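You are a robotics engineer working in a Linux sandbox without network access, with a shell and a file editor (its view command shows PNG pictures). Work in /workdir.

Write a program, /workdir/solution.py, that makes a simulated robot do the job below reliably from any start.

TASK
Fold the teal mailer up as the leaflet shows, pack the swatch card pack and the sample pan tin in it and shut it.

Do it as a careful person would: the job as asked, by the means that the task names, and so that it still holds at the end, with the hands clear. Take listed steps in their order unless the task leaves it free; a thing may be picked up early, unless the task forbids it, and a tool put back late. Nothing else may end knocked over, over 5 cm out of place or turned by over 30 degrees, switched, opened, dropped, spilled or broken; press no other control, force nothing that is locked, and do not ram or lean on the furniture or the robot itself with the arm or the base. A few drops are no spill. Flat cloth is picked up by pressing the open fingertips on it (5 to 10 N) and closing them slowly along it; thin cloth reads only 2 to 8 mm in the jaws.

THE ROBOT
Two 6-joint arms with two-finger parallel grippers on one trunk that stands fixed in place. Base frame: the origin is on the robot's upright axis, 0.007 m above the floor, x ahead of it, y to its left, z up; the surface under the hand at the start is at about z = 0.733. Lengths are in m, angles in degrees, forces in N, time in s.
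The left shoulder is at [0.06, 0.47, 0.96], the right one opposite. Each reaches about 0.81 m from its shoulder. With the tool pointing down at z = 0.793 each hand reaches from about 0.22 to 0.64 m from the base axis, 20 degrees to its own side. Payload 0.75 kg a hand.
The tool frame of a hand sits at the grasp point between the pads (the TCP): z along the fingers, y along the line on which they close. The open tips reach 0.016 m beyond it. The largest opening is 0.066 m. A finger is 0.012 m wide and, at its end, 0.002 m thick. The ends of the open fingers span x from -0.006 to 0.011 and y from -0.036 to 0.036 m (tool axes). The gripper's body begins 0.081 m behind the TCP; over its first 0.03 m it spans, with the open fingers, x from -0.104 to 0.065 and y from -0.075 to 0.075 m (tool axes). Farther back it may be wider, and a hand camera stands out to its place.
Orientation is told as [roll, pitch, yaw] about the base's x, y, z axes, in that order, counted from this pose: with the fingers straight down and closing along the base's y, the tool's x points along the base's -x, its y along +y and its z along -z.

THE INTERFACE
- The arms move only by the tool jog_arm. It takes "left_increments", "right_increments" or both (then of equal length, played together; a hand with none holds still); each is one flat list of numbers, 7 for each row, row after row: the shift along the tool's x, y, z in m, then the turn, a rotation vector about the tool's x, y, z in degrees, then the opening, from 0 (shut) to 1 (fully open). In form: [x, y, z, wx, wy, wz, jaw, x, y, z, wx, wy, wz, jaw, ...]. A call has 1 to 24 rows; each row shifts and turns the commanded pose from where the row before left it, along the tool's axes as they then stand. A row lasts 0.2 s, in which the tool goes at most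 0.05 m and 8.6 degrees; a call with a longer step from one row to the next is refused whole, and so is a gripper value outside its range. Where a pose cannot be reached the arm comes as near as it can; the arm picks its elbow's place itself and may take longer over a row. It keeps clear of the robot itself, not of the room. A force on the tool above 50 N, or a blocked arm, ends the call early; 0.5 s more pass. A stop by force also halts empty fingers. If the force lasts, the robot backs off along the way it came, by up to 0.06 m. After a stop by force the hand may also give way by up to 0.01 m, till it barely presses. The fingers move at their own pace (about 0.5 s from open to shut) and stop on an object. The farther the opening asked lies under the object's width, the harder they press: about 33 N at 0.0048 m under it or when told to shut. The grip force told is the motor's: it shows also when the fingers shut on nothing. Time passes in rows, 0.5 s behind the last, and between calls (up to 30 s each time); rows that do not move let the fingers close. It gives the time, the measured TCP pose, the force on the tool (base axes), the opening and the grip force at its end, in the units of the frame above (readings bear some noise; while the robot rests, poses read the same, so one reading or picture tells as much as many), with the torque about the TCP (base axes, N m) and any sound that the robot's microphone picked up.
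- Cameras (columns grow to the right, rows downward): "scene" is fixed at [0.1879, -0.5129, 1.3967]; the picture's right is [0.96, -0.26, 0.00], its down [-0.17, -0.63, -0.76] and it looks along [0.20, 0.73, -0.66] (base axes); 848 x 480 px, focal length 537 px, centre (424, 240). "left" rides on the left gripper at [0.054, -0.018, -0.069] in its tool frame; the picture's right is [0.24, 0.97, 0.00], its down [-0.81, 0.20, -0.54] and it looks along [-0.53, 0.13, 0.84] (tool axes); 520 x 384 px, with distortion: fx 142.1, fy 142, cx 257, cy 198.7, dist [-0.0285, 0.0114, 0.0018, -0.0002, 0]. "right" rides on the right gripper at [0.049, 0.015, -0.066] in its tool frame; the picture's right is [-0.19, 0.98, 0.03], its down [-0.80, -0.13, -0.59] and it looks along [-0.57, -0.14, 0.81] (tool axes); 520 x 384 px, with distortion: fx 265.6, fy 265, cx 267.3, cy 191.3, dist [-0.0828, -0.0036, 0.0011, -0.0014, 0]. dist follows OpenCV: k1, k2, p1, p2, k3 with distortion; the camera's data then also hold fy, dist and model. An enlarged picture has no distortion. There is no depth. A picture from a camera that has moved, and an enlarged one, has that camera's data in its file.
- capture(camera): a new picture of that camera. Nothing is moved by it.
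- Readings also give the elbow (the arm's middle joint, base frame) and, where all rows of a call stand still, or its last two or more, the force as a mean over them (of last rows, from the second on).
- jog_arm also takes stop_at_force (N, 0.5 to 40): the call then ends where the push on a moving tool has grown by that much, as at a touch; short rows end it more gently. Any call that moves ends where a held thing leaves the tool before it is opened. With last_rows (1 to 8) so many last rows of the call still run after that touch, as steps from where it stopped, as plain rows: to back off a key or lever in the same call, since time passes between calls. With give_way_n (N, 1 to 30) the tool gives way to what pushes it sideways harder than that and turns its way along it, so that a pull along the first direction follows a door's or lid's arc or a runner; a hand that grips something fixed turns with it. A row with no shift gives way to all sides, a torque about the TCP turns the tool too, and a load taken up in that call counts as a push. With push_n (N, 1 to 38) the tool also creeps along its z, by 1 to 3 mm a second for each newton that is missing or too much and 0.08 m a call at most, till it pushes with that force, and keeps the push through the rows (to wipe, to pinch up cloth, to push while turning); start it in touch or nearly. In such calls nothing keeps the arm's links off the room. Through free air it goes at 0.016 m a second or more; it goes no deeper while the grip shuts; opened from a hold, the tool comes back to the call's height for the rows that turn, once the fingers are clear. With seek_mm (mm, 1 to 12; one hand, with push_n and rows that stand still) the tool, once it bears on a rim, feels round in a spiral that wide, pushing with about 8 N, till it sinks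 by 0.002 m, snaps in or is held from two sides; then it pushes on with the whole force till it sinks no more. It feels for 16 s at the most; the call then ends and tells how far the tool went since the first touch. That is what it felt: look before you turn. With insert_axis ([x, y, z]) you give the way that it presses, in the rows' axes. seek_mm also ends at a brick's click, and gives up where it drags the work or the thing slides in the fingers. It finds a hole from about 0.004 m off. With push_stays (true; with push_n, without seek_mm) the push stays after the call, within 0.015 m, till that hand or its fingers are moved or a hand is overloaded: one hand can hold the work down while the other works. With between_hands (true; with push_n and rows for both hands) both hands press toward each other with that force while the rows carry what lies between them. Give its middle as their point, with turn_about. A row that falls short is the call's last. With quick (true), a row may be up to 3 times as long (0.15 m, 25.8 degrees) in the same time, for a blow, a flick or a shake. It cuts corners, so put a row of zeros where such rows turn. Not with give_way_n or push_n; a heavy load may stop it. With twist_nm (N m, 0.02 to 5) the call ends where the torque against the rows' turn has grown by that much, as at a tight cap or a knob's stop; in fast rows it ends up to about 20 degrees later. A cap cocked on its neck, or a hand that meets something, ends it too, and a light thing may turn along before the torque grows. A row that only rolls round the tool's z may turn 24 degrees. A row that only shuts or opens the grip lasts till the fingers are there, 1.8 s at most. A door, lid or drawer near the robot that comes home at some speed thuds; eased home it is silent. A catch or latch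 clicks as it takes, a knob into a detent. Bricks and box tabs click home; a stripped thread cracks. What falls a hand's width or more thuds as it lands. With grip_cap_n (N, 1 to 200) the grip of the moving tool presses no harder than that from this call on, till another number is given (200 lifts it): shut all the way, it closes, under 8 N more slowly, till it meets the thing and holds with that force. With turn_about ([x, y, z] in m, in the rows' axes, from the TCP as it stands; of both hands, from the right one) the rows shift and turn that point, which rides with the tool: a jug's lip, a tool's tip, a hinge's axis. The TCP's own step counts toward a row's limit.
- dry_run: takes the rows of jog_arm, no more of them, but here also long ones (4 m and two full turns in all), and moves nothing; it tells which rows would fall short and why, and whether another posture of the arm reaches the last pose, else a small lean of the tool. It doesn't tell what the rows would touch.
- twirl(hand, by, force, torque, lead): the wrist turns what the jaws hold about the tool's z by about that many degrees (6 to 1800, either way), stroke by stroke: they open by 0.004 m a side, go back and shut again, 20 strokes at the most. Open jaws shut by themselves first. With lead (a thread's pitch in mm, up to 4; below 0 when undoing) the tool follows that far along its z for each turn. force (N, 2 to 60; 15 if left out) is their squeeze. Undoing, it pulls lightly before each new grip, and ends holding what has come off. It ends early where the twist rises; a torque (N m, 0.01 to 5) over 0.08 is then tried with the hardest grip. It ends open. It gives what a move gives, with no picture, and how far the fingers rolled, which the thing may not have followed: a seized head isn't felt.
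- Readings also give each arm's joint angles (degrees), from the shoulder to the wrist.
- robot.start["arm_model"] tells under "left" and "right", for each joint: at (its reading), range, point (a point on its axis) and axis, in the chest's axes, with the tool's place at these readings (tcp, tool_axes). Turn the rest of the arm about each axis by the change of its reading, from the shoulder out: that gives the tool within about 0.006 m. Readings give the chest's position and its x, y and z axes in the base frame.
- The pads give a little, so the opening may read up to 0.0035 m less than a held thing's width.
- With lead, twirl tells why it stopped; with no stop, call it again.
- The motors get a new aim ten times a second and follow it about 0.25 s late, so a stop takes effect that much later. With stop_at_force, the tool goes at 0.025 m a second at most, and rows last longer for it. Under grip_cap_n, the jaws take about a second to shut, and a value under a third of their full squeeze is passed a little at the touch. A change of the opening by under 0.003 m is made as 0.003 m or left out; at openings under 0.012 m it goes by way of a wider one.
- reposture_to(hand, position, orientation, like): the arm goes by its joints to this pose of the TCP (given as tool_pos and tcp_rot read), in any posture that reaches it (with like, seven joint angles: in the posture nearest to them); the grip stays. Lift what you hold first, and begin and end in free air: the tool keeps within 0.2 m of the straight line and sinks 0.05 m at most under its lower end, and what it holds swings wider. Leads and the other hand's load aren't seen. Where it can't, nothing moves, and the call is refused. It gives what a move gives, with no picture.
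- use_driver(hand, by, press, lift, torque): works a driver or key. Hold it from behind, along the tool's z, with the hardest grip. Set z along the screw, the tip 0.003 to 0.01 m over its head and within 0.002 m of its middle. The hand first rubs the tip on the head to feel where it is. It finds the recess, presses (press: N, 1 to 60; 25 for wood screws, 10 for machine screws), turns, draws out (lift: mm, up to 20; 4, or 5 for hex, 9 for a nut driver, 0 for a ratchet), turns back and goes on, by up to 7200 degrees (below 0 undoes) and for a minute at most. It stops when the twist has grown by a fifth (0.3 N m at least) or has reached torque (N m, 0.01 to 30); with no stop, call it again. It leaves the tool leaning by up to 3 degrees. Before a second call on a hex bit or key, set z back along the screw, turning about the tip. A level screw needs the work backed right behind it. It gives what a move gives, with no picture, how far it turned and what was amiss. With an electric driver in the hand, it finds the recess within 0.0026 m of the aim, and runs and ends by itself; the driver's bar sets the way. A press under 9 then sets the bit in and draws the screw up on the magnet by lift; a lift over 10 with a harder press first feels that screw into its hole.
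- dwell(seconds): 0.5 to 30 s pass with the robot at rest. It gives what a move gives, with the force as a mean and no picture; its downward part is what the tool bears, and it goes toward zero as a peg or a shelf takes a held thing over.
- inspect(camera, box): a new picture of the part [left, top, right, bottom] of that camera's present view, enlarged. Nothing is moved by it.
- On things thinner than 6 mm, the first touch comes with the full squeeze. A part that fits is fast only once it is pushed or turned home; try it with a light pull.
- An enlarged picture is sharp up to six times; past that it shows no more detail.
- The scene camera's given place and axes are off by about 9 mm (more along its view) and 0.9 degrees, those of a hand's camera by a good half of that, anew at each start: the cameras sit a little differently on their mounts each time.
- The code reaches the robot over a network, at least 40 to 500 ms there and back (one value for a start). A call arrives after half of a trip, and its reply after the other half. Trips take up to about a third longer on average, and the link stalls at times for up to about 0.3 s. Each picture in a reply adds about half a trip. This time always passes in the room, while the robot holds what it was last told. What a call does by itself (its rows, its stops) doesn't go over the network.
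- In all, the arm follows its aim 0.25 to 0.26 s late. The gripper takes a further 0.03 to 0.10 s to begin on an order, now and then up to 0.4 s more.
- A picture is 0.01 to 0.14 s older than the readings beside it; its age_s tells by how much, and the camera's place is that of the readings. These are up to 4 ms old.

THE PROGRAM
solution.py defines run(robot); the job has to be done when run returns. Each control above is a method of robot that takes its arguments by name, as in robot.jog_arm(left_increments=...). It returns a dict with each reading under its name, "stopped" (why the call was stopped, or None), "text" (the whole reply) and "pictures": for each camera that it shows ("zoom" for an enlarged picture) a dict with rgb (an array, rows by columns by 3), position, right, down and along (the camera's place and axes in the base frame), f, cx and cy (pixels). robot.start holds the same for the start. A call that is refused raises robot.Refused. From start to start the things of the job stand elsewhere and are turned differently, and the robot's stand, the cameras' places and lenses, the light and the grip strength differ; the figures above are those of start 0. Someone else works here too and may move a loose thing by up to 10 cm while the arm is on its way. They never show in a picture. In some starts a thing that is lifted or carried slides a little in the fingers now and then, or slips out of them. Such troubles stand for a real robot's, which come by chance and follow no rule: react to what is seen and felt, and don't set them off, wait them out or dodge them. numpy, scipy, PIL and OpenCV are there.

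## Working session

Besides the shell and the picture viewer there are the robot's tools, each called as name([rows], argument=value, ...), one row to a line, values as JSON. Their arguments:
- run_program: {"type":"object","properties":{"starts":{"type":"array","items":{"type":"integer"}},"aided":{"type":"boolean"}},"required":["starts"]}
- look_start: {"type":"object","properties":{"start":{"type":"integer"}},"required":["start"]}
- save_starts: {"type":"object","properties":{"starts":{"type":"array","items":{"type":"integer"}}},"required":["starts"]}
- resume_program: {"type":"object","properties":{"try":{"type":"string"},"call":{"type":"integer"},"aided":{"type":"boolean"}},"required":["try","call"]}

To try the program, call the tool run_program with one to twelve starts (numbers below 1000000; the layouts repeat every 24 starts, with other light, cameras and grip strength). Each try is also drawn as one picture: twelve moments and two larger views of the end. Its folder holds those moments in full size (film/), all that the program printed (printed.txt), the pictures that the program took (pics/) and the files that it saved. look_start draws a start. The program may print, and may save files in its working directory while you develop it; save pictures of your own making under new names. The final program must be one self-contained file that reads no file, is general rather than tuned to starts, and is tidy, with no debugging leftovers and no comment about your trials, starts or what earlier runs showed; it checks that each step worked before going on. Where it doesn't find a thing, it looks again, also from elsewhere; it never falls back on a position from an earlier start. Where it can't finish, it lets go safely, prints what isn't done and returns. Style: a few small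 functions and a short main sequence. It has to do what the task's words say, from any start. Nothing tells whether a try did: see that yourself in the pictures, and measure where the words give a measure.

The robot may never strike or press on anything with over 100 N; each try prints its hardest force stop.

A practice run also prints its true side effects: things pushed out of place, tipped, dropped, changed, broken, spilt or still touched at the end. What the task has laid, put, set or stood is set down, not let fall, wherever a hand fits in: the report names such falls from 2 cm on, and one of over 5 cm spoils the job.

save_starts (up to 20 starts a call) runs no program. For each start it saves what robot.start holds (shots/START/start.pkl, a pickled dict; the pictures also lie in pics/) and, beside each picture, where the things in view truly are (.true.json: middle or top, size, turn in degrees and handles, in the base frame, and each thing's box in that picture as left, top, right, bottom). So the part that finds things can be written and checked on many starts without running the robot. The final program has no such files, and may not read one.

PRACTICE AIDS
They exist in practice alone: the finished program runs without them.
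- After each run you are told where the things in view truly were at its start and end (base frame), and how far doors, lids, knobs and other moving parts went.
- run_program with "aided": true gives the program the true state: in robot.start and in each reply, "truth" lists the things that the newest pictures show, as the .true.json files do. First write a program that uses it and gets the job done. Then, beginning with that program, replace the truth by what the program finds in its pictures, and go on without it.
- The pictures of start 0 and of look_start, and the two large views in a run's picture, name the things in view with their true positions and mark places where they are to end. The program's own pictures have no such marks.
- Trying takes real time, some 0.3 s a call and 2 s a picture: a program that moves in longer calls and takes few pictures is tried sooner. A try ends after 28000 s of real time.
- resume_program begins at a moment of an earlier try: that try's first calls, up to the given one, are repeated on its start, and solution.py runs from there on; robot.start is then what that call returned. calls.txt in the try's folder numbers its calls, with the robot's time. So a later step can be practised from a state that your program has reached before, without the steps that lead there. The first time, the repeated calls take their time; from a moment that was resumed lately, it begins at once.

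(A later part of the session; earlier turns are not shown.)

run_program(starts=[960009,33,57,81,105,153,177,201], aided=true)

```text
start 960009: the program ran to its end; ended at 313 s after 154 calls; force stops 0; side effects: none; picture: runs/109_start960009/film.png
truly, at the start (base frame, m): teal mailer middle [0.313, 0.028, 0.74], turned -107.0 degrees; swatch card pack middle [0.209, -0.367, 0.747], turned 87.0 degrees; teal mailer inside top [0.317, 0.027, 0.742], turned -107.0 degrees; sample pan tin middle [0.442, 0.247, 0.749], turned -177.0 degrees; teal mailer left front ear middle [0.267, 0.149, 0.74], turned to -0.0 degrees (shut 90.0, open 0.0); teal mailer front wall middle [0.236, 0.051, 0.74], turned to 0.0 degrees (shut 90.0, open 0.0); teal mailer left outer wall middle [0.345, 0.136, 0.74], turned to -0.0 degrees (shut 90.0, open 0.0); teal mailer right back ear middle [0.359, -0.093, 0.74], turned to 0.0 degrees (shut 90.0, open 0.0); teal mailer right inner wall middle [0.262, -0.141, 0.74], turned to -0.0 degrees (shut 90.0, open 0.0); teal mailer left wall top middle [0.354, 0.167, 0.74], turned to -0.0 degrees (shut 90.0, open 0.0); teal mailer right lid wing middle [0.439, -0.107, 0.74], turned to 0.0 degrees (shut 90.0, open 0.0); teal mailer right wall top middle [0.271, -0.111, 0.74], turned to -0.0 degrees (shut 90.0, open 0.0); teal mailer left inner wall middle [0.364, 0.197, 0.74], turned to -0.0 degrees (shut 90.0, open 0.0); teal mailer right outer wall middle [0.28, -0.08, 0.74], turned to -0.0 degrees (shut 90.0, open 0.0); teal mailer left back ear middle [0.418, 0.103, 0.74], turned to 0.0 degrees (shut 90.0, open 0.0); teal mailer back wall middle [0.39, 0.005, 0.74], turned to -0.0 degrees (shut 90.0, open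 0.0)
truly, at the end (base frame, m): teal mailer middle [0.313, 0.028, 0.74], turned -107.0 degrees; swatch card pack middle [0.28, -0.37, 0.747], turned 87.0 degrees; teal mailer inside top [0.317, 0.027, 0.742], turned -107.0 degrees; sample pan tin middle [0.442, 0.247, 0.749], turned -177.0 degrees; teal mailer left inner wall middle [0.364, 0.197, 0.74], turned to -0.0 degrees (shut 90.0, open 0.0); teal mailer left wall top middle [0.354, 0.167, 0.74], turned to -0.0 degrees (shut 90.0, open 0.0); teal mailer left front ear middle [0.267, 0.149, 0.74], turned to -0.0 degrees (shut 90.0, open 0.0); teal mailer right inner wall middle [0.262, -0.141, 0.74], turned to -0.0 degrees (shut 90.0, open 0.0); teal mailer left outer wall middle [0.345, 0.136, 0.74], turned to -0.0 degrees (shut 90.0, open 0.0); teal mailer right wall top middle [0.271, -0.111, 0.74], turned to -0.0 degrees (shut 90.0, open 0.0); teal mailer right back ear middle [0.359, -0.093, 0.74], turned to 0.0 degrees (shut 90.0, open 0.0); teal mailer left back ear middle [0.418, 0.103, 0.74], turned to 0.0 degrees (shut 90.0, open 0.0); teal mailer right outer wall middle [0.28, -0.08, 0.74], turned to -0.0 degrees (shut 90.0, open 0.0); teal mailer right lid wing middle [0.439, -0.107, 0.74], turned to 0.0 degrees (shut 90.0, open 0.0); teal mailer front wall middle [0.236, 0.051, 0.74], turned to 0.0 degrees (shut 90.0, open 0.0)
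truly, parts that move: teal mailer left front ear turns from 90 (shut) to 0 (open) degrees: -0 at the start, -0 to -0 on the way, -0 at the end; teal mailer front wall turns from 90 (shut) to 0 (open) degrees: 0 at the start, 0 to 0 on the way, 0 at the end; teal mailer left outer wall turns from 90 (shut) to 0 (open) degrees: -0 at the start, -0 to -0 on the way, -0 at the end; teal mailer right back ear turns from 90 (shut) to 0 (open) degrees: 0 at the start, 0 to 0 on the way, 0 at the end; teal mailer right inner wall turns from 90 (shut) to 0 (open) degrees: -0 at the start, -0 to -0 on the way, -0 at the end; teal mailer left wall top turns from 90 (shut) to 0 (open) degrees: -0 at the start, -0 to -0 on the way, -0 at the end; teal mailer right lid wing turns from 90 (shut) to 0 (open) degrees: 0 at the start, 0 to 0 on the way, 0 at the end; teal mailer right wall top turns from 90 (shut) to 0 (open) degrees: -0 at the start, -0 to -0 on the way, -0 at the end
forced 1
[ 211. -364.  177.] room -25.7 missed 0
[ 244. -365.  176.] room -6.3 missed 0
TROUBLE a pose was out of reach ["right hand out of reach, approached as far as the arm can: row 6 (row 6: the arm would meet the robot's body; short by 0.004 m and 0.0 degrees)"]
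[ 244. -365.  176.] room -11.1 missed 2
[ 282. -367.  178.] room 27.0 missed 2
held 46.699999999999996

start 33: the program ran to its end; ended at 191 s after 90 calls; force stops 0; side effects: none; picture: runs/109_start33/film.png
truly, at the start (base frame, m): teal mailer middle [0.313, 0.028, 0.74], turned -107.0 degrees; swatch card pack middle [0.209, -0.367, 0.747], turned 87.0 degrees; teal mailer inside top [0.317, 0.027, 0.742], turned -107.0 degrees; sample pan tin middle [0.442, 0.247, 0.749], turned -177.0 degrees; teal mailer right back ear middle [0.359, -0.093, 0.74], turned to 0.0 degrees (shut 90.0, open 0.0); teal mailer right inner wall middle [0.262, -0.141, 0.74], turned to -0.0 degrees (shut 90.0, open 0.0); teal mailer right lid wing middle [0.439, -0.107, 0.74], turned to 0.0 degrees (shut 90.0, open 0.0); teal mailer right wall top middle [0.271, -0.111, 0.74], turned to -0.0 degrees (shut 90.0, open 0.0); teal mailer right outer wall middle [0.28, -0.08, 0.74], turned to -0.0 degrees (shut 90.0, open 0.0); teal mailer left front ear middle [0.267, 0.149, 0.74], turned to -0.0 degrees (shut 90.0, open 0.0); teal mailer front wall middle [0.236, 0.051, 0.74], turned to 0.0 degrees (shut 90.0, open 0.0); teal mailer left outer wall middle [0.345, 0.136, 0.74], turned to -0.0 degrees (shut 90.0, open 0.0); teal mailer left wall top middle [0.354, 0.167, 0.74], turned to -0.0 degrees (shut 90.0, open 0.0); teal mailer back wall middle [0.39, 0.005, 0.74], turned to -0.0 degrees (shut 90.0, open 0.0); teal mailer lid middle [0.466, -0.018, 0.74], turned to -0.0 degrees (shut 90.0, open 0.0); teal mailer right front ear middle [0.208, -0.047, 0.74], turned to -0.0 degrees (shut 90.0, open 0.0)
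truly, at the end (base frame, m): teal mailer middle [0.313, 0.028, 0.74], turned -107.0 degrees; swatch card pack middle [0.262, -0.369, 0.747], turned 87.0 degrees; teal mailer inside top [0.317, 0.027, 0.742], turned -107.0 degrees; sample pan tin middle [0.442, 0.247, 0.749], turned -177.0 degrees; teal mailer left inner wall middle [0.364, 0.197, 0.74], turned to -0.0 degrees (shut 90.0, open 0.0); teal mailer left wall top middle [0.354, 0.167, 0.74], turned to -0.0 degrees (shut 90.0, open 0.0); teal mailer left front ear middle [0.267, 0.149, 0.74], turned to -0.0 degrees (shut 90.0, open 0.0); teal mailer right inner wall middle [0.262, -0.141, 0.74], turned to -0.0 degrees (shut 90.0, open 0.0); teal mailer left outer wall middle [0.345, 0.136, 0.74], turned to -0.0 degrees (shut 90.0, open 0.0); teal mailer right wall top middle [0.271, -0.111, 0.74], turned to -0.0 degrees (shut 90.0, open 0.0); teal mailer right back ear middle [0.359, -0.093, 0.74], turned to 0.0 degrees (shut 90.0, open 0.0); teal mailer left back ear middle [0.418, 0.103, 0.74], turned to 0.0 degrees (shut 90.0, open 0.0); teal mailer right outer wall middle [0.28, -0.08, 0.74], turned to -0.0 degrees (shut 90.0, open 0.0); teal mailer right lid wing middle [0.439, -0.107, 0.74], turned to 0.0 degrees (shut 90.0, open 0.0); teal mailer front wall middle [0.236, 0.051, 0.74], turned to 0.0 degrees (shut 90.0, open 0.0)
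truly, parts that move: teal mailer right back ear turns from 90 (shut) to 0 (open) degrees: 0 at the start, 0 to 0 on the way, 0 at the end; teal mailer right inner wall turns from 90 (shut) to 0 (open) degrees: -0 at the start, -0 to -0 on the way, -0 at the end; teal mailer right lid wing turns from 90 (shut) to 0 (open) degrees: 0 at the start, 0 to 0 on the way, 0 at the end; teal mailer right wall top turns from 90 (shut) to 0 (open) degrees: -0 at the start, -0 to -0 on the way, -0 at the end; teal mailer right outer wall turns from 90 (shut) to 0 (open) degrees: -0 at the start, -0 to -0 on the way, -0 at the end; teal mailer left front ear turns from 90 (shut) to 0 (open) degrees: -0 at the start, -0 to -0 on the way, -0 at the end; teal mailer front wall turns from 90 (shut) to 0 (open) degrees: 0 at the start, 0 to 0 on the way, 0 at the end; teal mailer left outer wall turns from 90 (shut) to 0 (open) degrees: -0 at the start, -0 to -0 on the way, -0 at the end
forced 0
[ 210. -364.  176.] room -26.5 missed 0
[ 263. -366.  176.] room 11.9 missed 0
held 46.800000000000004

start 57: the program ran to its end; ended at 388 s after 198 calls; force stops 0; side effects: none; picture: runs/109_start57/film.png
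truly, at the start (base frame, m): teal mailer middle [0.313, 0.028, 0.74], turned -107.0 degrees; swatch card pack middle [0.209, -0.367, 0.747], turned 87.0 degrees; teal mailer inside top [0.317, 0.027, 0.742], turned -107.0 degrees; sample pan tin middle [0.442, 0.247, 0.749], turned -177.0 degrees; teal mailer left outer wall middle [0.345, 0.136, 0.74], turned to -0.0 degrees (shut 90.0, open 0.0); teal mailer left wall top middle [0.354, 0.167, 0.74], turned to -0.0 degrees (shut 90.0, open 0.0); teal mailer left front ear middle [0.267, 0.149, 0.74], turned to -0.0 degrees (shut 90.0, open 0.0); teal mailer left back ear middle [0.418, 0.103, 0.74], turned to 0.0 degrees (shut 90.0, open 0.0); teal mailer left inner wall middle [0.364, 0.197, 0.74], turned to -0.0 degrees (shut 90.0, open 0.0); teal mailer right back ear middle [0.359, -0.093, 0.74], turned to 0.0 degrees (shut 90.0, open 0.0); teal mailer right wall top middle [0.271, -0.111, 0.74], turned to -0.0 degrees (shut 90.0, open 0.0); teal mailer right inner wall middle [0.262, -0.141, 0.74], turned to -0.0 degrees (shut 90.0, open 0.0); teal mailer front wall middle [0.236, 0.051, 0.74], turned to 0.0 degrees (shut 90.0, open 0.0); teal mailer back wall middle [0.39, 0.005, 0.74], turned to -0.0 degrees (shut 90.0, open 0.0); teal mailer right outer wall middle [0.281, -0.08, 0.74], turned to -0.0 degrees (shut 90.0, open 0.0); teal mailer right lid wing middle [0.439, -0.107, 0.74], turned to 0.0 degrees (shut 90.0, open 0.0)
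truly, at the end (base frame, m): teal mailer middle [0.313, 0.028, 0.74], turned -107.0 degrees; swatch card pack middle [0.287, -0.369, 0.747], turned 89.0 degrees; teal mailer inside top [0.317, 0.027, 0.742], turned -107.0 degrees; sample pan tin middle [0.442, 0.247, 0.749], turned -177.0 degrees; teal mailer left inner wall middle [0.364, 0.197, 0.74], turned to -0.0 degrees (shut 90.0, open 0.0); teal mailer left wall top middle [0.354, 0.167, 0.74], turned to -0.0 degrees (shut 90.0, open 0.0); teal mailer left front ear middle [0.267, 0.149, 0.74], turned to -0.0 degrees (shut 90.0, open 0.0); teal mailer right inner wall middle [0.262, -0.141, 0.74], turned to -0.0 degrees (shut 90.0, open 0.0); teal mailer left outer wall middle [0.345, 0.136, 0.74], turned to -0.0 degrees (shut 90.0, open 0.0); teal mailer right wall top middle [0.271, -0.111, 0.74], turned to -0.0 degrees (shut 90.0, open 0.0); teal mailer right back ear middle [0.359, -0.093, 0.74], turned to 0.0 degrees (shut 90.0, open 0.0); teal mailer left back ear middle [0.418, 0.103, 0.74], turned to 0.0 degrees (shut 90.0, open 0.0); teal mailer right outer wall middle [0.281, -0.08, 0.74], turned to -0.0 degrees (shut 90.0, open 0.0); teal mailer right lid wing middle [0.439, -0.107, 0.74], turned to 0.0 degrees (shut 90.0, open 0.0); teal mailer front wall middle [0.236, 0.051, 0.74], turned to 0.0 degrees (shut 90.0, open 0.0)
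truly, parts that move: teal mailer left outer wall turns from 90 (shut) to 0 (open) degrees: -0 at the start, -0 to -0 on the way, -0 at the end; teal mailer left wall top turns from 90 (shut) to 0 (open) degrees: -0 at the start, -0 to -0 on the way, -0 at the end; teal mailer left front ear turns from 90 (shut) to 0 (open) degrees: -0 at the start, -0 to -0 on the way, -0 at the end; teal mailer left back ear turns from 90 (shut) to 0 (open) degrees: 0 at the start, 0 to 0 on the way, 0 at the end; teal mailer left inner wall turns from 90 (shut) to 0 (open) degrees: -0 at the start, -0 to -0 on the way, -0 at the end; teal mailer right back ear turns from 90 (shut) to 0 (open) degrees: 0 at the start, 0 to 0 on the way, 0 at the end; teal mailer right wall top turns from 90 (shut) to 0 (open) degrees: -0 at the start, -0 to -0 on the way, -0 at the end; teal mailer right inner wall turns from 90 (shut) to 0 (open) degrees: -0 at the start, -0 to -0 on the way, -0 at the end
forced 1
[ 210. -362.  176.] room -26.5 missed 0
[ 250. -366.  178.] room -1.1 missed 0
TROUBLE a pose was out of reach ["right hand out of reach, approached as far as the arm can: row 7 (row 7: the arm would meet the robot's body; short by 0.004 m and 0.0 degrees)"]
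[ 250. -365.  177.] room -4.5 missed 2
TROUBLE a pose was out of reach ["right hand out of reach, approached as far as the arm can: row 7 (row 7: the arm would meet the robot's body; short by 0.004 m and 0.0 degrees)"]
[ 250. -366.  178.] room -12.3 missed 4
[ 290. -366.  179.] room 27.5 missed 4
held 46.699999999999996

start 81: the program crashed; ended at 365 s after 191 calls; force stops 0; side effects: none; picture: runs/109_start81/film.png
truly, at the start (base frame, m): teal mailer middle [0.313, 0.028, 0.74], turned -107.0 degrees; swatch card pack middle [0.209, -0.367, 0.747], turned 87.0 degrees; teal mailer inside top [0.317, 0.027, 0.742], turned -107.0 degrees; sample pan tin middle [0.442, 0.247, 0.749], turned -177.0 degrees; teal mailer left wall top middle [0.354, 0.167, 0.74], turned to -0.0 degrees (shut 90.0, open 0.0); teal mailer left inner wall middle [0.364, 0.197, 0.74], turned to -0.0 degrees (shut 90.0, open 0.0); teal mailer left outer wall middle [0.345, 0.136, 0.74], turned to -0.0 degrees (shut 90.0, open 0.0); teal mailer left back ear middle [0.418, 0.103, 0.74], turned to 0.0 degrees (shut 90.0, open 0.0); teal mailer right wall top middle [0.271, -0.111, 0.74], turned to -0.0 degrees (shut 90.0, open 0.0); teal mailer right inner wall middle [0.262, -0.141, 0.74], turned to -0.0 degrees (shut 90.0, open 0.0); teal mailer right back ear middle [0.359, -0.093, 0.74], turned to 0.0 degrees (shut 90.0, open 0.0); teal mailer right outer wall middle [0.28, -0.08, 0.74], turned to -0.0 degrees (shut 90.0, open 0.0); teal mailer left front ear middle [0.267, 0.149, 0.74], turned to -0.0 degrees (shut 90.0, open 0.0); teal mailer left lid wing middle [0.493, 0.071, 0.74], turned to 0.0 degrees (shut 90.0, open 0.0); teal mailer right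 lid wing middle [0.439, -0.107, 0.74], turned to 0.0 degrees (shut 90.0, open 0.0); teal mailer back wall middle [0.39, 0.005, 0.74], turned to -0.0 degrees (shut 90.0, open 0.0)
truly, at the end (base frame, m): teal mailer middle [0.313, 0.028, 0.74], turned -107.0 degrees; swatch card pack middle [0.245, -0.37, 0.747], turned 86.0 degrees; teal mailer inside top [0.317, 0.027, 0.742], turned -107.0 degrees; sample pan tin middle [0.442, 0.247, 0.749], turned -177.0 degrees; teal mailer right inner wall middle [0.262, -0.141, 0.74], turned to -0.0 degrees (shut 90.0, open 0.0); teal mailer right wall top middle [0.271, -0.111, 0.74], turned to -0.0 degrees (shut 90.0, open 0.0); teal mailer right outer wall middle [0.28, -0.08, 0.74], turned to -0.0 degrees (shut 90.0, open 0.0); teal mailer right back ear middle [0.359, -0.093, 0.74], turned to 0.0 degrees (shut 90.0, open 0.0); teal mailer right front ear middle [0.208, -0.047, 0.74], turned to -0.0 degrees (shut 90.0, open 0.0); teal mailer left inner wall middle [0.364, 0.197, 0.74], turned to -0.0 degrees (shut 90.0, open 0.0); teal mailer left wall top middle [0.354, 0.167, 0.74], turned to -0.0 degrees (shut 90.0, open 0.0); teal mailer right lid wing middle [0.439, -0.107, 0.74], turned to 0.0 degrees (shut 90.0, open 0.0); teal mailer left front ear middle [0.267, 0.149, 0.74], turned to -0.0 degrees (shut 90.0, open 0.0); teal mailer left outer wall middle [0.345, 0.136, 0.74], turned to -0.0 degrees (shut 90.0, open 0.0); teal mailer left back ear middle [0.418, 0.103, 0.74], turned to 0.0 degrees (shut 90.0, open 0.0); teal mailer back wall middle [0.39, 0.005, 0.74], turned to -0.0 degrees (shut 90.0, open 0.0)
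truly, parts that move: teal mailer left wall top turns from 90 (shut) to 0 (open) degrees: -0 at the start, -0 to -0 on the way, -0 at the end; teal mailer left inner wall turns from 90 (shut) to 0 (open) degrees: -0 at the start, -0 to -0 on the way, -0 at the end; teal mailer left outer wall turns from 90 (shut) to 0 (open) degrees: -0 at the start, -0 to -0 on the way, -0 at the end; teal mailer left back ear turns from 90 (shut) to 0 (open) degrees: 0 at the start, 0 to 0 on the way, 0 at the end; teal mailer right wall top turns from 90 (shut) to 0 (open) degrees: -0 at the start, -0 to -0 on the way, -0 at the end; teal mailer right inner wall turns from 90 (shut) to 0 (open) degrees: -0 at the start, -0 to -0 on the way, -0 at the end; teal mailer right back ear turns from 90 (shut) to 0 (open) degrees: 0 at the start, 0 to 0 on the way, 0 at the end; teal mailer right outer wall turns from 90 (shut) to 0 (open) degrees: -0 at the start, -0 to -0 on the way, -0 at the end
forced 1
[ 209. -364.  177.] room -27.9 missed 0
[ 246. -367.  176.] room -3.7 missed 0
TROUBLE a pose was out of reach ["right hand out of reach, approached as far as the arm can: row 6 (row 6: the arm would meet the robot's body; short by 0.004 m and 0.0 degrees)"]
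[ 246. -366.  177.] room -8.3 missed 2
TROUBLE a pose was out of reach ["right hand out of reach, approached as far as the arm can: row 7 (row 7: the arm would meet the robot's body; short by 0.005 m and 0.0 degrees)"]
[ 246. -367.  176.] room -12.4 missed 4
TROUBLE a pose was out of reach ["right hand out of reach, approached as far as the arm can: row 4 (row 4: the arm would meet the robot's body; short by 0.013 m and 0.0 degrees)"]
[ 246. -367.  176.] room -12.4 missed 5
TROUBLE a pose was out of reach ["right hand out of reach, approached as far as the arm can: row 4 (row 4: the arm would meet the robot's body; short by 0.004 m and 0.0 degrees)"]
Traceback (most recent call last):
  File "solution.py", line 1679, in run
    work(job, None, (fetch,))
    ~~~~^^^^^^^^^^^^^^^^^^^^^
  File "solution.py", line 1605, in work
    insist(job, *steps[0])
    ~~~~~~^^^^^^^^^^^^^^^^
  File "solution.py", line 966, in insist
    if not any(step(job, *arguments) for _ in range(3)):
           ~~~^^^^^^^^^^^^^^^^^^^^^^^^^^^^^^^^^^^^^^^^^
  File "solution.py", line 966, in <genexpr>
    if not any(step(job, *arguments) for _ in range(3)):
               ~~~~^^^^^^^^^^^^^^^^^
  File "solution.py", line 1676, in fetch
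    if pick(job, item): print('held', job.rig.arms[1].width); return True
       ~~~~^^^^^^^^^^^
  File "solution.py", line 1324, in pick
    return push(job, item)
  File "solution.py", line 1309, in push
    rig.settle(s, pose(14 * Z) @ first)
    ~~~~~~~~~~^^^^^^^^^^^^^^^^^^^^^^^^^
  File "solution.py", line 706, in settle
    self.move({side: [goal] * 2})
    ~~~~~~~~~^^^^^^^^^^^^^^^^^^^^
  File "solution.py", line 688, in move
    return self.play(paths, **options)
           ~~~~~~~~~^^^^^^^^^^^^^^^^^^
  File "solution.py", line 673, in play
    raise Trouble(stop)
<run_path>.Trouble: a pose was out of reach

start 105: the program ran to its end; ended at 402 s after 197 calls; force stops 0; side effects: none; picture: runs/109_start105/film.png
truly, at the start (base frame, m): teal mailer middle [0.313, 0.028, 0.74], turned -107.0 degrees; swatch card pack middle [0.209, -0.367, 0.747], turned 87.0 degrees; teal mailer inside top [0.317, 0.027, 0.742], turned -107.0 degrees; sample pan tin middle [0.442, 0.247, 0.749], turned -177.0 degrees; teal mailer left outer wall middle [0.345, 0.136, 0.74], turned to -0.0 degrees (shut 90.0, open 0.0); teal mailer left wall top middle [0.354, 0.167, 0.74], turned to -0.0 degrees (shut 90.0, open 0.0); teal mailer left front ear middle [0.267, 0.149, 0.74], turned to -0.0 degrees (shut 90.0, open 0.0); teal mailer right back ear middle [0.359, -0.093, 0.74], turned to 0.0 degrees (shut 90.0, open 0.0); teal mailer left inner wall middle [0.364, 0.197, 0.74], turned to -0.0 degrees (shut 90.0, open 0.0); teal mailer left back ear middle [0.418, 0.103, 0.74], turned to 0.0 degrees (shut 90.0, open 0.0); teal mailer right lid wing middle [0.439, -0.107, 0.74], turned to 0.0 degrees (shut 90.0, open 0.0); teal mailer right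 inner wall middle [0.262, -0.141, 0.74], turned to -0.0 degrees (shut 90.0, open 0.0); teal mailer right wall top middle [0.271, -0.111, 0.74], turned to -0.0 degrees (shut 90.0, open 0.0); teal mailer front wall middle [0.236, 0.051, 0.74], turned to 0.0 degrees (shut 90.0, open 0.0); teal mailer back wall middle [0.39, 0.005, 0.74], turned to -0.0 degrees (shut 90.0, open 0.0); teal mailer right outer wall middle [0.28, -0.08, 0.74], turned to -0.0 degrees (shut 90.0, open 0.0)
truly, at the end (base frame, m): teal mailer middle [0.313, 0.028, 0.74], turned -107.0 degrees; swatch card pack middle [0.288, -0.369, 0.747], turned 88.0 degrees; teal mailer inside top [0.317, 0.027, 0.742], turned -107.0 degrees; sample pan tin middle [0.442, 0.247, 0.749], turned -177.0 degrees; teal mailer left inner wall middle [0.364, 0.197, 0.74], turned to -0.0 degrees (shut 90.0, open 0.0); teal mailer left wall top middle [0.354, 0.167, 0.74], turned to -0.0 degrees (shut 90.0, open 0.0); teal mailer left front ear middle [0.267, 0.149, 0.74], turned to -0.0 degrees (shut 90.0, open 0.0); teal mailer right inner wall middle [0.262, -0.141, 0.74], turned to -0.0 degrees (shut 90.0, open 0.0); teal mailer left outer wall middle [0.345, 0.136, 0.74], turned to -0.0 degrees (shut 90.0, open 0.0); teal mailer right wall top middle [0.271, -0.111, 0.74], turned to -0.0 degrees (shut 90.0, open 0.0); teal mailer right back ear middle [0.359, -0.093, 0.74], turned to 0.0 degrees (shut 90.0, open 0.0); teal mailer left back ear middle [0.418, 0.103, 0.74], turned to 0.0 degrees (shut 90.0, open 0.0); teal mailer right outer wall middle [0.28, -0.08, 0.74], turned to -0.0 degrees (shut 90.0, open 0.0); teal mailer right lid wing middle [0.439, -0.107, 0.74], turned to 0.0 degrees (shut 90.0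, open 0.0); teal mailer front wall middle [0.236, 0.051, 0.74], turned to 0.0 degrees (shut 90.0, open 0.0)
truly, parts that move: teal mailer left outer wall turns from 90 (shut) to 0 (open) degrees: -0 at the start, -0 to -0 on the way, -0 at the end; teal mailer left wall top turns from 90 (shut) to 0 (open) degrees: -0 at the start, -0 to -0 on the way, -0 at the end; teal mailer left front ear turns from 90 (shut) to 0 (open) degrees: -0 at the start, -0 to -0 on the way, -0 at the end; teal mailer right back ear turns from 90 (shut) to 0 (open) degrees: 0 at the start, 0 to 0 on the way, 0 at the end; teal mailer left inner wall turns from 90 (shut) to 0 (open) degrees: -0 at the start, -0 to -0 on the way, -0 at the end; teal mailer left back ear turns from 90 (shut) to 0 (open) degrees: 0 at the start, 0 to 0 on the way, 0 at the end; teal mailer right lid wing turns from 90 (shut) to 0 (open) degrees: 0 at the start, 0 to 0 on the way, 0 at the end; teal mailer right inner wall turns from 90 (shut) to 0 (open) degrees: -0 at the start, -0 to -0 on the way, -0 at the end
forced 1
[ 210. -365.  174.] room -26.7 missed 0
[ 250. -365.  177.] room -1.8 missed 0
TROUBLE a pose was out of reach ["right hand out of reach, approached as far as the arm can: row 6 (row 6: the arm would meet the robot's body; short by 0.004 m and 0.0 degrees)"]
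[ 250. -365.  177.] room -4.5 missed 2
TROUBLE a pose was out of reach ["right hand out of reach, approached as far as the arm can: row 6 (row 6: the arm would meet the robot's body; short by 0.004 m and 0.0 degrees)"]
[ 250. -366.  176.] room -12.4 missed 4
[ 289. -366.  178.] room 27.4 missed 4
held 46.699999999999996

start 153: the program ran to its end; ended at 467 s after 202 calls; force stops 0; side effects: none; picture: runs/109_start153/film.png
truly, at the start (base frame, m): teal mailer middle [0.313, 0.028, 0.74], turned -107.0 degrees; swatch card pack middle [0.209, -0.367, 0.747], turned 87.0 degrees; teal mailer inside top [0.317, 0.027, 0.742], turned -107.0 degrees; sample pan tin middle [0.442, 0.247, 0.749], turned -177.0 degrees; teal mailer right back ear middle [0.359, -0.093, 0.74], turned to 0.0 degrees (shut 90.0, open 0.0); teal mailer right inner wall middle [0.262, -0.141, 0.74], turned to -0.0 degrees (shut 90.0, open 0.0); teal mailer right lid wing middle [0.439, -0.107, 0.74], turned to 0.0 degrees (shut 90.0, open 0.0); teal mailer left outer wall middle [0.345, 0.136, 0.74], turned to -0.0 degrees (shut 90.0, open 0.0); teal mailer left wall top middle [0.354, 0.167, 0.74], turned to -0.0 degrees (shut 90.0, open 0.0); teal mailer right wall top middle [0.271, -0.111, 0.74], turned to -0.0 degrees (shut 90.0, open 0.0); teal mailer left front ear middle [0.267, 0.149, 0.74], turned to -0.0 degrees (shut 90.0, open 0.0); teal mailer left inner wall middle [0.364, 0.197, 0.74], turned to -0.0 degrees (shut 90.0, open 0.0); teal mailer right outer wall middle [0.28, -0.08, 0.74], turned to -0.0 degrees (shut 90.0, open 0.0); teal mailer left back ear middle [0.418, 0.103, 0.74], turned to 0.0 degrees (shut 90.0, open 0.0); teal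 mailer front wall middle [0.236, 0.051, 0.74], turned to 0.0 degrees (shut 90.0, open 0.0); teal mailer back wall middle [0.39, 0.005, 0.74], turned to -0.0 degrees (shut 90.0, open 0.0)
truly, at the end (base frame, m): teal mailer middle [0.313, 0.028, 0.74], turned -107.0 degrees; swatch card pack middle [0.283, -0.368, 0.747], turned 88.0 degrees; teal mailer inside top [0.317, 0.027, 0.742], turned -107.0 degrees; sample pan tin middle [0.442, 0.247, 0.749], turned -177.0 degrees; teal mailer left inner wall middle [0.364, 0.197, 0.74], turned to -0.0 degrees (shut 90.0, open 0.0); teal mailer left wall top middle [0.354, 0.167, 0.74], turned to -0.0 degrees (shut 90.0, open 0.0); teal mailer left front ear middle [0.267, 0.149, 0.74], turned to -0.0 degrees (shut 90.0, open 0.0); teal mailer left outer wall middle [0.345, 0.136, 0.74], turned to -0.0 degrees (shut 90.0, open 0.0); teal mailer right inner wall middle [0.262, -0.141, 0.74], turned to -0.0 degrees (shut 90.0, open 0.0); teal mailer right wall top middle [0.271, -0.111, 0.74], turned to -0.0 degrees (shut 90.0, open 0.0); teal mailer left back ear middle [0.418, 0.103, 0.74], turned to 0.0 degrees (shut 90.0, open 0.0); teal mailer right back ear middle [0.359, -0.093, 0.74], turned to 0.0 degrees (shut 90.0, open 0.0); teal mailer right outer wall middle [0.28, -0.08, 0.74], turned to -0.0 degrees (shut 90.0, open 0.0); teal mailer right lid wing middle [0.439, -0.107, 0.74], turned to 0.0 degrees (shut 90.0, open 0.0); teal mailer front wall middle [0.236, 0.051, 0.74], turned to 0.0 degrees (shut 90.0, open 0.0)
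truly, parts that move: teal mailer right back ear turns from 90 (shut) to 0 (open) degrees: 0 at the start, 0 to 0 on the way, 0 at the end; teal mailer right inner wall turns from 90 (shut) to 0 (open) degrees: -0 at the start, -0 to -0 on the way, -0 at the end; teal mailer right lid wing turns from 90 (shut) to 0 (open) degrees: 0 at the start, 0 to 0 on the way, 0 at the end; teal mailer left outer wall turns from 90 (shut) to 0 (open) degrees: -0 at the start, -0 to -0 on the way, -0 at the end; teal mailer left wall top turns from 90 (shut) to 0 (open) degrees: -0 at the start, -0 to -0 on the way, -0 at the end; teal mailer right wall top turns from 90 (shut) to 0 (open) degrees: -0 at the start, -0 to -0 on the way, -0 at the end; teal mailer left front ear turns from 90 (shut) to 0 (open) degrees: -0 at the start, -0 to -0 on the way, -0 at the end; teal mailer left inner wall turns from 90 (shut) to 0 (open) degrees: -0 at the start, -0 to -0 on the way, -0 at the end
forced 1
[ 209. -364.  176.] room -27.2 missed 0
[ 250. -365.  178.] room -1.1 missed 0
TROUBLE a pose was out of reach ["right hand out of reach, approached as far as the arm can: row 7 (row 7: the arm would meet the robot's body; short by 0.004 m and 0.0 degrees)"]
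[ 250. -365.  177.] room -4.5 missed 2
TROUBLE a pose was out of reach ["right hand out of reach, approached as far as the arm can: row 7 (row 7: the arm would meet the robot's body; short by 0.004 m and 0.0 degrees)"]
[ 250. -365.  176.] room -12.4 missed 4
[ 287. -365.  178.] room 27.5 missed 4
held 46.800000000000004

start 177: the program ran to its end; ended at 191 s after 94 calls; force stops 0; side effects: none; picture: runs/109_start177/film.png
truly, at the start (base frame, m): teal mailer middle [0.313, 0.028, 0.74], turned -107.0 degrees; swatch card pack middle [0.209, -0.367, 0.747], turned 87.0 degrees; teal mailer inside top [0.317, 0.027, 0.742], turned -107.0 degrees; sample pan tin middle [0.442, 0.247, 0.749], turned -177.0 degrees; teal mailer left outer wall middle [0.345, 0.136, 0.74], turned to -0.0 degrees (shut 90.0, open 0.0); teal mailer left wall top middle [0.354, 0.167, 0.74], turned to -0.0 degrees (shut 90.0, open 0.0); teal mailer left front ear middle [0.267, 0.149, 0.74], turned to -0.0 degrees (shut 90.0, open 0.0); teal mailer left back ear middle [0.418, 0.103, 0.74], turned to 0.0 degrees (shut 90.0, open 0.0); teal mailer left inner wall middle [0.364, 0.197, 0.74], turned to -0.0 degrees (shut 90.0, open 0.0); teal mailer right back ear middle [0.359, -0.093, 0.74], turned to 0.0 degrees (shut 90.0, open 0.0); teal mailer right wall top middle [0.271, -0.111, 0.74], turned to -0.0 degrees (shut 90.0, open 0.0); teal mailer right inner wall middle [0.262, -0.141, 0.74], turned to -0.0 degrees (shut 90.0, open 0.0); teal mailer right outer wall middle [0.281, -0.08, 0.74], turned to -0.0 degrees (shut 90.0, open 0.0); teal mailer front wall middle [0.236, 0.051, 0.74], turned to 0.0 degrees (shut 90.0, open 0.0); teal mailer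 back wall middle [0.39, 0.005, 0.74], turned to -0.0 degrees (shut 90.0, open 0.0); teal mailer right lid wing middle [0.439, -0.107, 0.74], turned to 0.0 degrees (shut 90.0, open 0.0)
truly, at the end (base frame, m): teal mailer middle [0.313, 0.028, 0.74], turned -107.0 degrees; swatch card pack middle [0.294, -0.407, 0.747], turned 85.0 degrees; teal mailer inside top [0.317, 0.027, 0.742], turned -107.0 degrees; sample pan tin middle [0.442, 0.247, 0.749], turned -177.0 degrees; teal mailer left inner wall middle [0.364, 0.197, 0.74], turned to -0.0 degrees (shut 90.0, open 0.0); teal mailer left wall top middle [0.354, 0.167, 0.74], turned to -0.0 degrees (shut 90.0, open 0.0); teal mailer left front ear middle [0.267, 0.149, 0.74], turned to -0.0 degrees (shut 90.0, open 0.0); teal mailer right inner wall middle [0.262, -0.141, 0.74], turned to -0.0 degrees (shut 90.0, open 0.0); teal mailer left outer wall middle [0.345, 0.136, 0.74], turned to -0.0 degrees (shut 90.0, open 0.0); teal mailer right wall top middle [0.271, -0.111, 0.74], turned to -0.0 degrees (shut 90.0, open 0.0); teal mailer right back ear middle [0.359, -0.093, 0.74], turned to 0.0 degrees (shut 90.0, open 0.0); teal mailer left back ear middle [0.418, 0.103, 0.74], turned to 0.0 degrees (shut 90.0, open 0.0); teal mailer right outer wall middle [0.281, -0.08, 0.74], turned to -0.0 degrees (shut 90.0, open 0.0); teal mailer right lid wing middle [0.439, -0.107, 0.74], turned to 0.0 degrees (shut 90.0, open 0.0); teal mailer front wall middle [0.236, 0.051, 0.74], turned to 0.0 degrees (shut 90.0, open 0.0)
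truly, parts that move: teal mailer left outer wall turns from 90 (shut) to 0 (open) degrees: -0 at the start, -0 to -0 on the way, -0 at the end; teal mailer left wall top turns from 90 (shut) to 0 (open) degrees: -0 at the start, -0 to -0 on the way, -0 at the end; teal mailer left front ear turns from 90 (shut) to 0 (open) degrees: -0 at the start, -0 to -0 on the way, -0 at the end; teal mailer left back ear turns from 90 (shut) to 0 (open) degrees: 0 at the start, 0 to 0 on the way, 0 at the end; teal mailer left inner wall turns from 90 (shut) to 0 (open) degrees: -0 at the start, -0 to -0 on the way, -0 at the end; teal mailer right back ear turns from 90 (shut) to 0 (open) degrees: 0 at the start, 0 to 0 on the way, 0 at the end; teal mailer right wall top turns from 90 (shut) to 0 (open) degrees: -0 at the start, -0 to -0 on the way, -0 at the end; teal mailer right inner wall turns from 90 (shut) to 0 (open) degrees: -0 at the start, -0 to -0 on the way, -0 at the end
forced 1
[ 210. -364.  177.] room -26.4 missed 0
[ 296. -407.  175.] room 25.5 missed 0
held 46.6

start 201: the program ran to its end; ended at 190 s after 92 calls; force stops 0; side effects: none; picture: runs/109_start201/film.png
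truly, at the start (base frame, m): teal mailer middle [0.313, 0.028, 0.74], turned -107.0 degrees; swatch card pack middle [0.209, -0.367, 0.747], turned 87.0 degrees; teal mailer inside top [0.317, 0.027, 0.742], turned -107.0 degrees; sample pan tin middle [0.442, 0.247, 0.749], turned -177.0 degrees; teal mailer right back ear middle [0.359, -0.093, 0.74], turned to 0.0 degrees (shut 90.0, open 0.0); teal mailer right wall top middle [0.271, -0.111, 0.74], turned to -0.0 degrees (shut 90.0, open 0.0); teal mailer right outer wall middle [0.28, -0.08, 0.74], turned to -0.0 degrees (shut 90.0, open 0.0); teal mailer right inner wall middle [0.262, -0.141, 0.74], turned to -0.0 degrees (shut 90.0, open 0.0); teal mailer right lid wing middle [0.439, -0.107, 0.74], turned to 0.0 degrees (shut 90.0, open 0.0); teal mailer left outer wall middle [0.345, 0.136, 0.74], turned to -0.0 degrees (shut 90.0, open 0.0); teal mailer back wall middle [0.39, 0.005, 0.74], turned to -0.0 degrees (shut 90.0, open 0.0); teal mailer left wall top middle [0.354, 0.167, 0.74], turned to -0.0 degrees (shut 90.0, open 0.0); teal mailer right front ear middle [0.208, -0.047, 0.74], turned to -0.0 degrees (shut 90.0, open 0.0); teal mailer left front ear middle [0.267, 0.149, 0.74], turned to -0.0 degrees (shut 90.0, open 0.0); teal mailer left inner wall middle [0.364, 0.197, 0.74], turned to -0.0 degrees (shut 90.0, open 0.0); teal mailer left back ear middle [0.418, 0.103, 0.74], turned to 0.0 degrees (shut 90.0, open 0.0)
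truly, at the end (base frame, m): teal mailer middle [0.313, 0.028, 0.74], turned -107.0 degrees; swatch card pack middle [0.259, -0.372, 0.747], turned 84.0 degrees; teal mailer inside top [0.317, 0.027, 0.742], turned -107.0 degrees; sample pan tin middle [0.442, 0.247, 0.749], turned -177.0 degrees; teal mailer left inner wall middle [0.364, 0.197, 0.74], turned to -0.0 degrees (shut 90.0, open 0.0); teal mailer left wall top middle [0.354, 0.167, 0.74], turned to -0.0 degrees (shut 90.0, open 0.0); teal mailer left front ear middle [0.267, 0.149, 0.74], turned to -0.0 degrees (shut 90.0, open 0.0); teal mailer right inner wall middle [0.262, -0.141, 0.74], turned to -0.0 degrees (shut 90.0, open 0.0); teal mailer left outer wall middle [0.345, 0.136, 0.74], turned to -0.0 degrees (shut 90.0, open 0.0); teal mailer right wall top middle [0.271, -0.111, 0.74], turned to -0.0 degrees (shut 90.0, open 0.0); teal mailer right back ear middle [0.359, -0.093, 0.74], turned to 0.0 degrees (shut 90.0, open 0.0); teal mailer left back ear middle [0.418, 0.103, 0.74], turned to 0.0 degrees (shut 90.0, open 0.0); teal mailer right outer wall middle [0.28, -0.08, 0.74], turned to -0.0 degrees (shut 90.0, open 0.0); teal mailer right lid wing middle [0.439, -0.107, 0.74], turned to 0.0 degrees (shut 90.0, open 0.0); teal mailer front wall middle [0.236, 0.051, 0.74], turned to 0.0 degrees (shut 90.0, open 0.0)
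truly, parts that move: teal mailer right back ear turns from 90 (shut) to 0 (open) degrees: 0 at the start, 0 to 0 on the way, 0 at the end; teal mailer right wall top turns from 90 (shut) to 0 (open) degrees: -0 at the start, -0 to -0 on the way, -0 at the end; teal mailer right outer wall turns from 90 (shut) to 0 (open) degrees: -0 at the start, -0 to -0 on the way, -0 at the end; teal mailer right inner wall turns from 90 (shut) to 0 (open) degrees: -0 at the start, -0 to -0 on the way, -0 at the end; teal mailer right lid wing turns from 90 (shut) to 0 (open) degrees: 0 at the start, 0 to 0 on the way, 0 at the end; teal mailer left outer wall turns from 90 (shut) to 0 (open) degrees: -0 at the start, -0 to -0 on the way, -0 at the end; teal mailer back wall turns from 90 (shut) to 0 (open) degrees: -0 at the start, -0 to -0 on the way, -0 at the end; teal mailer left wall top turns from 90 (shut) to 0 (open) degrees: -0 at the start, -0 to -0 on the way, -0 at the end
forced 0
[ 210. -364.  177.] room -26.4 missed 0
[ 262. -369.  175.] room 10.7 missed 0
held 46.699999999999996
```

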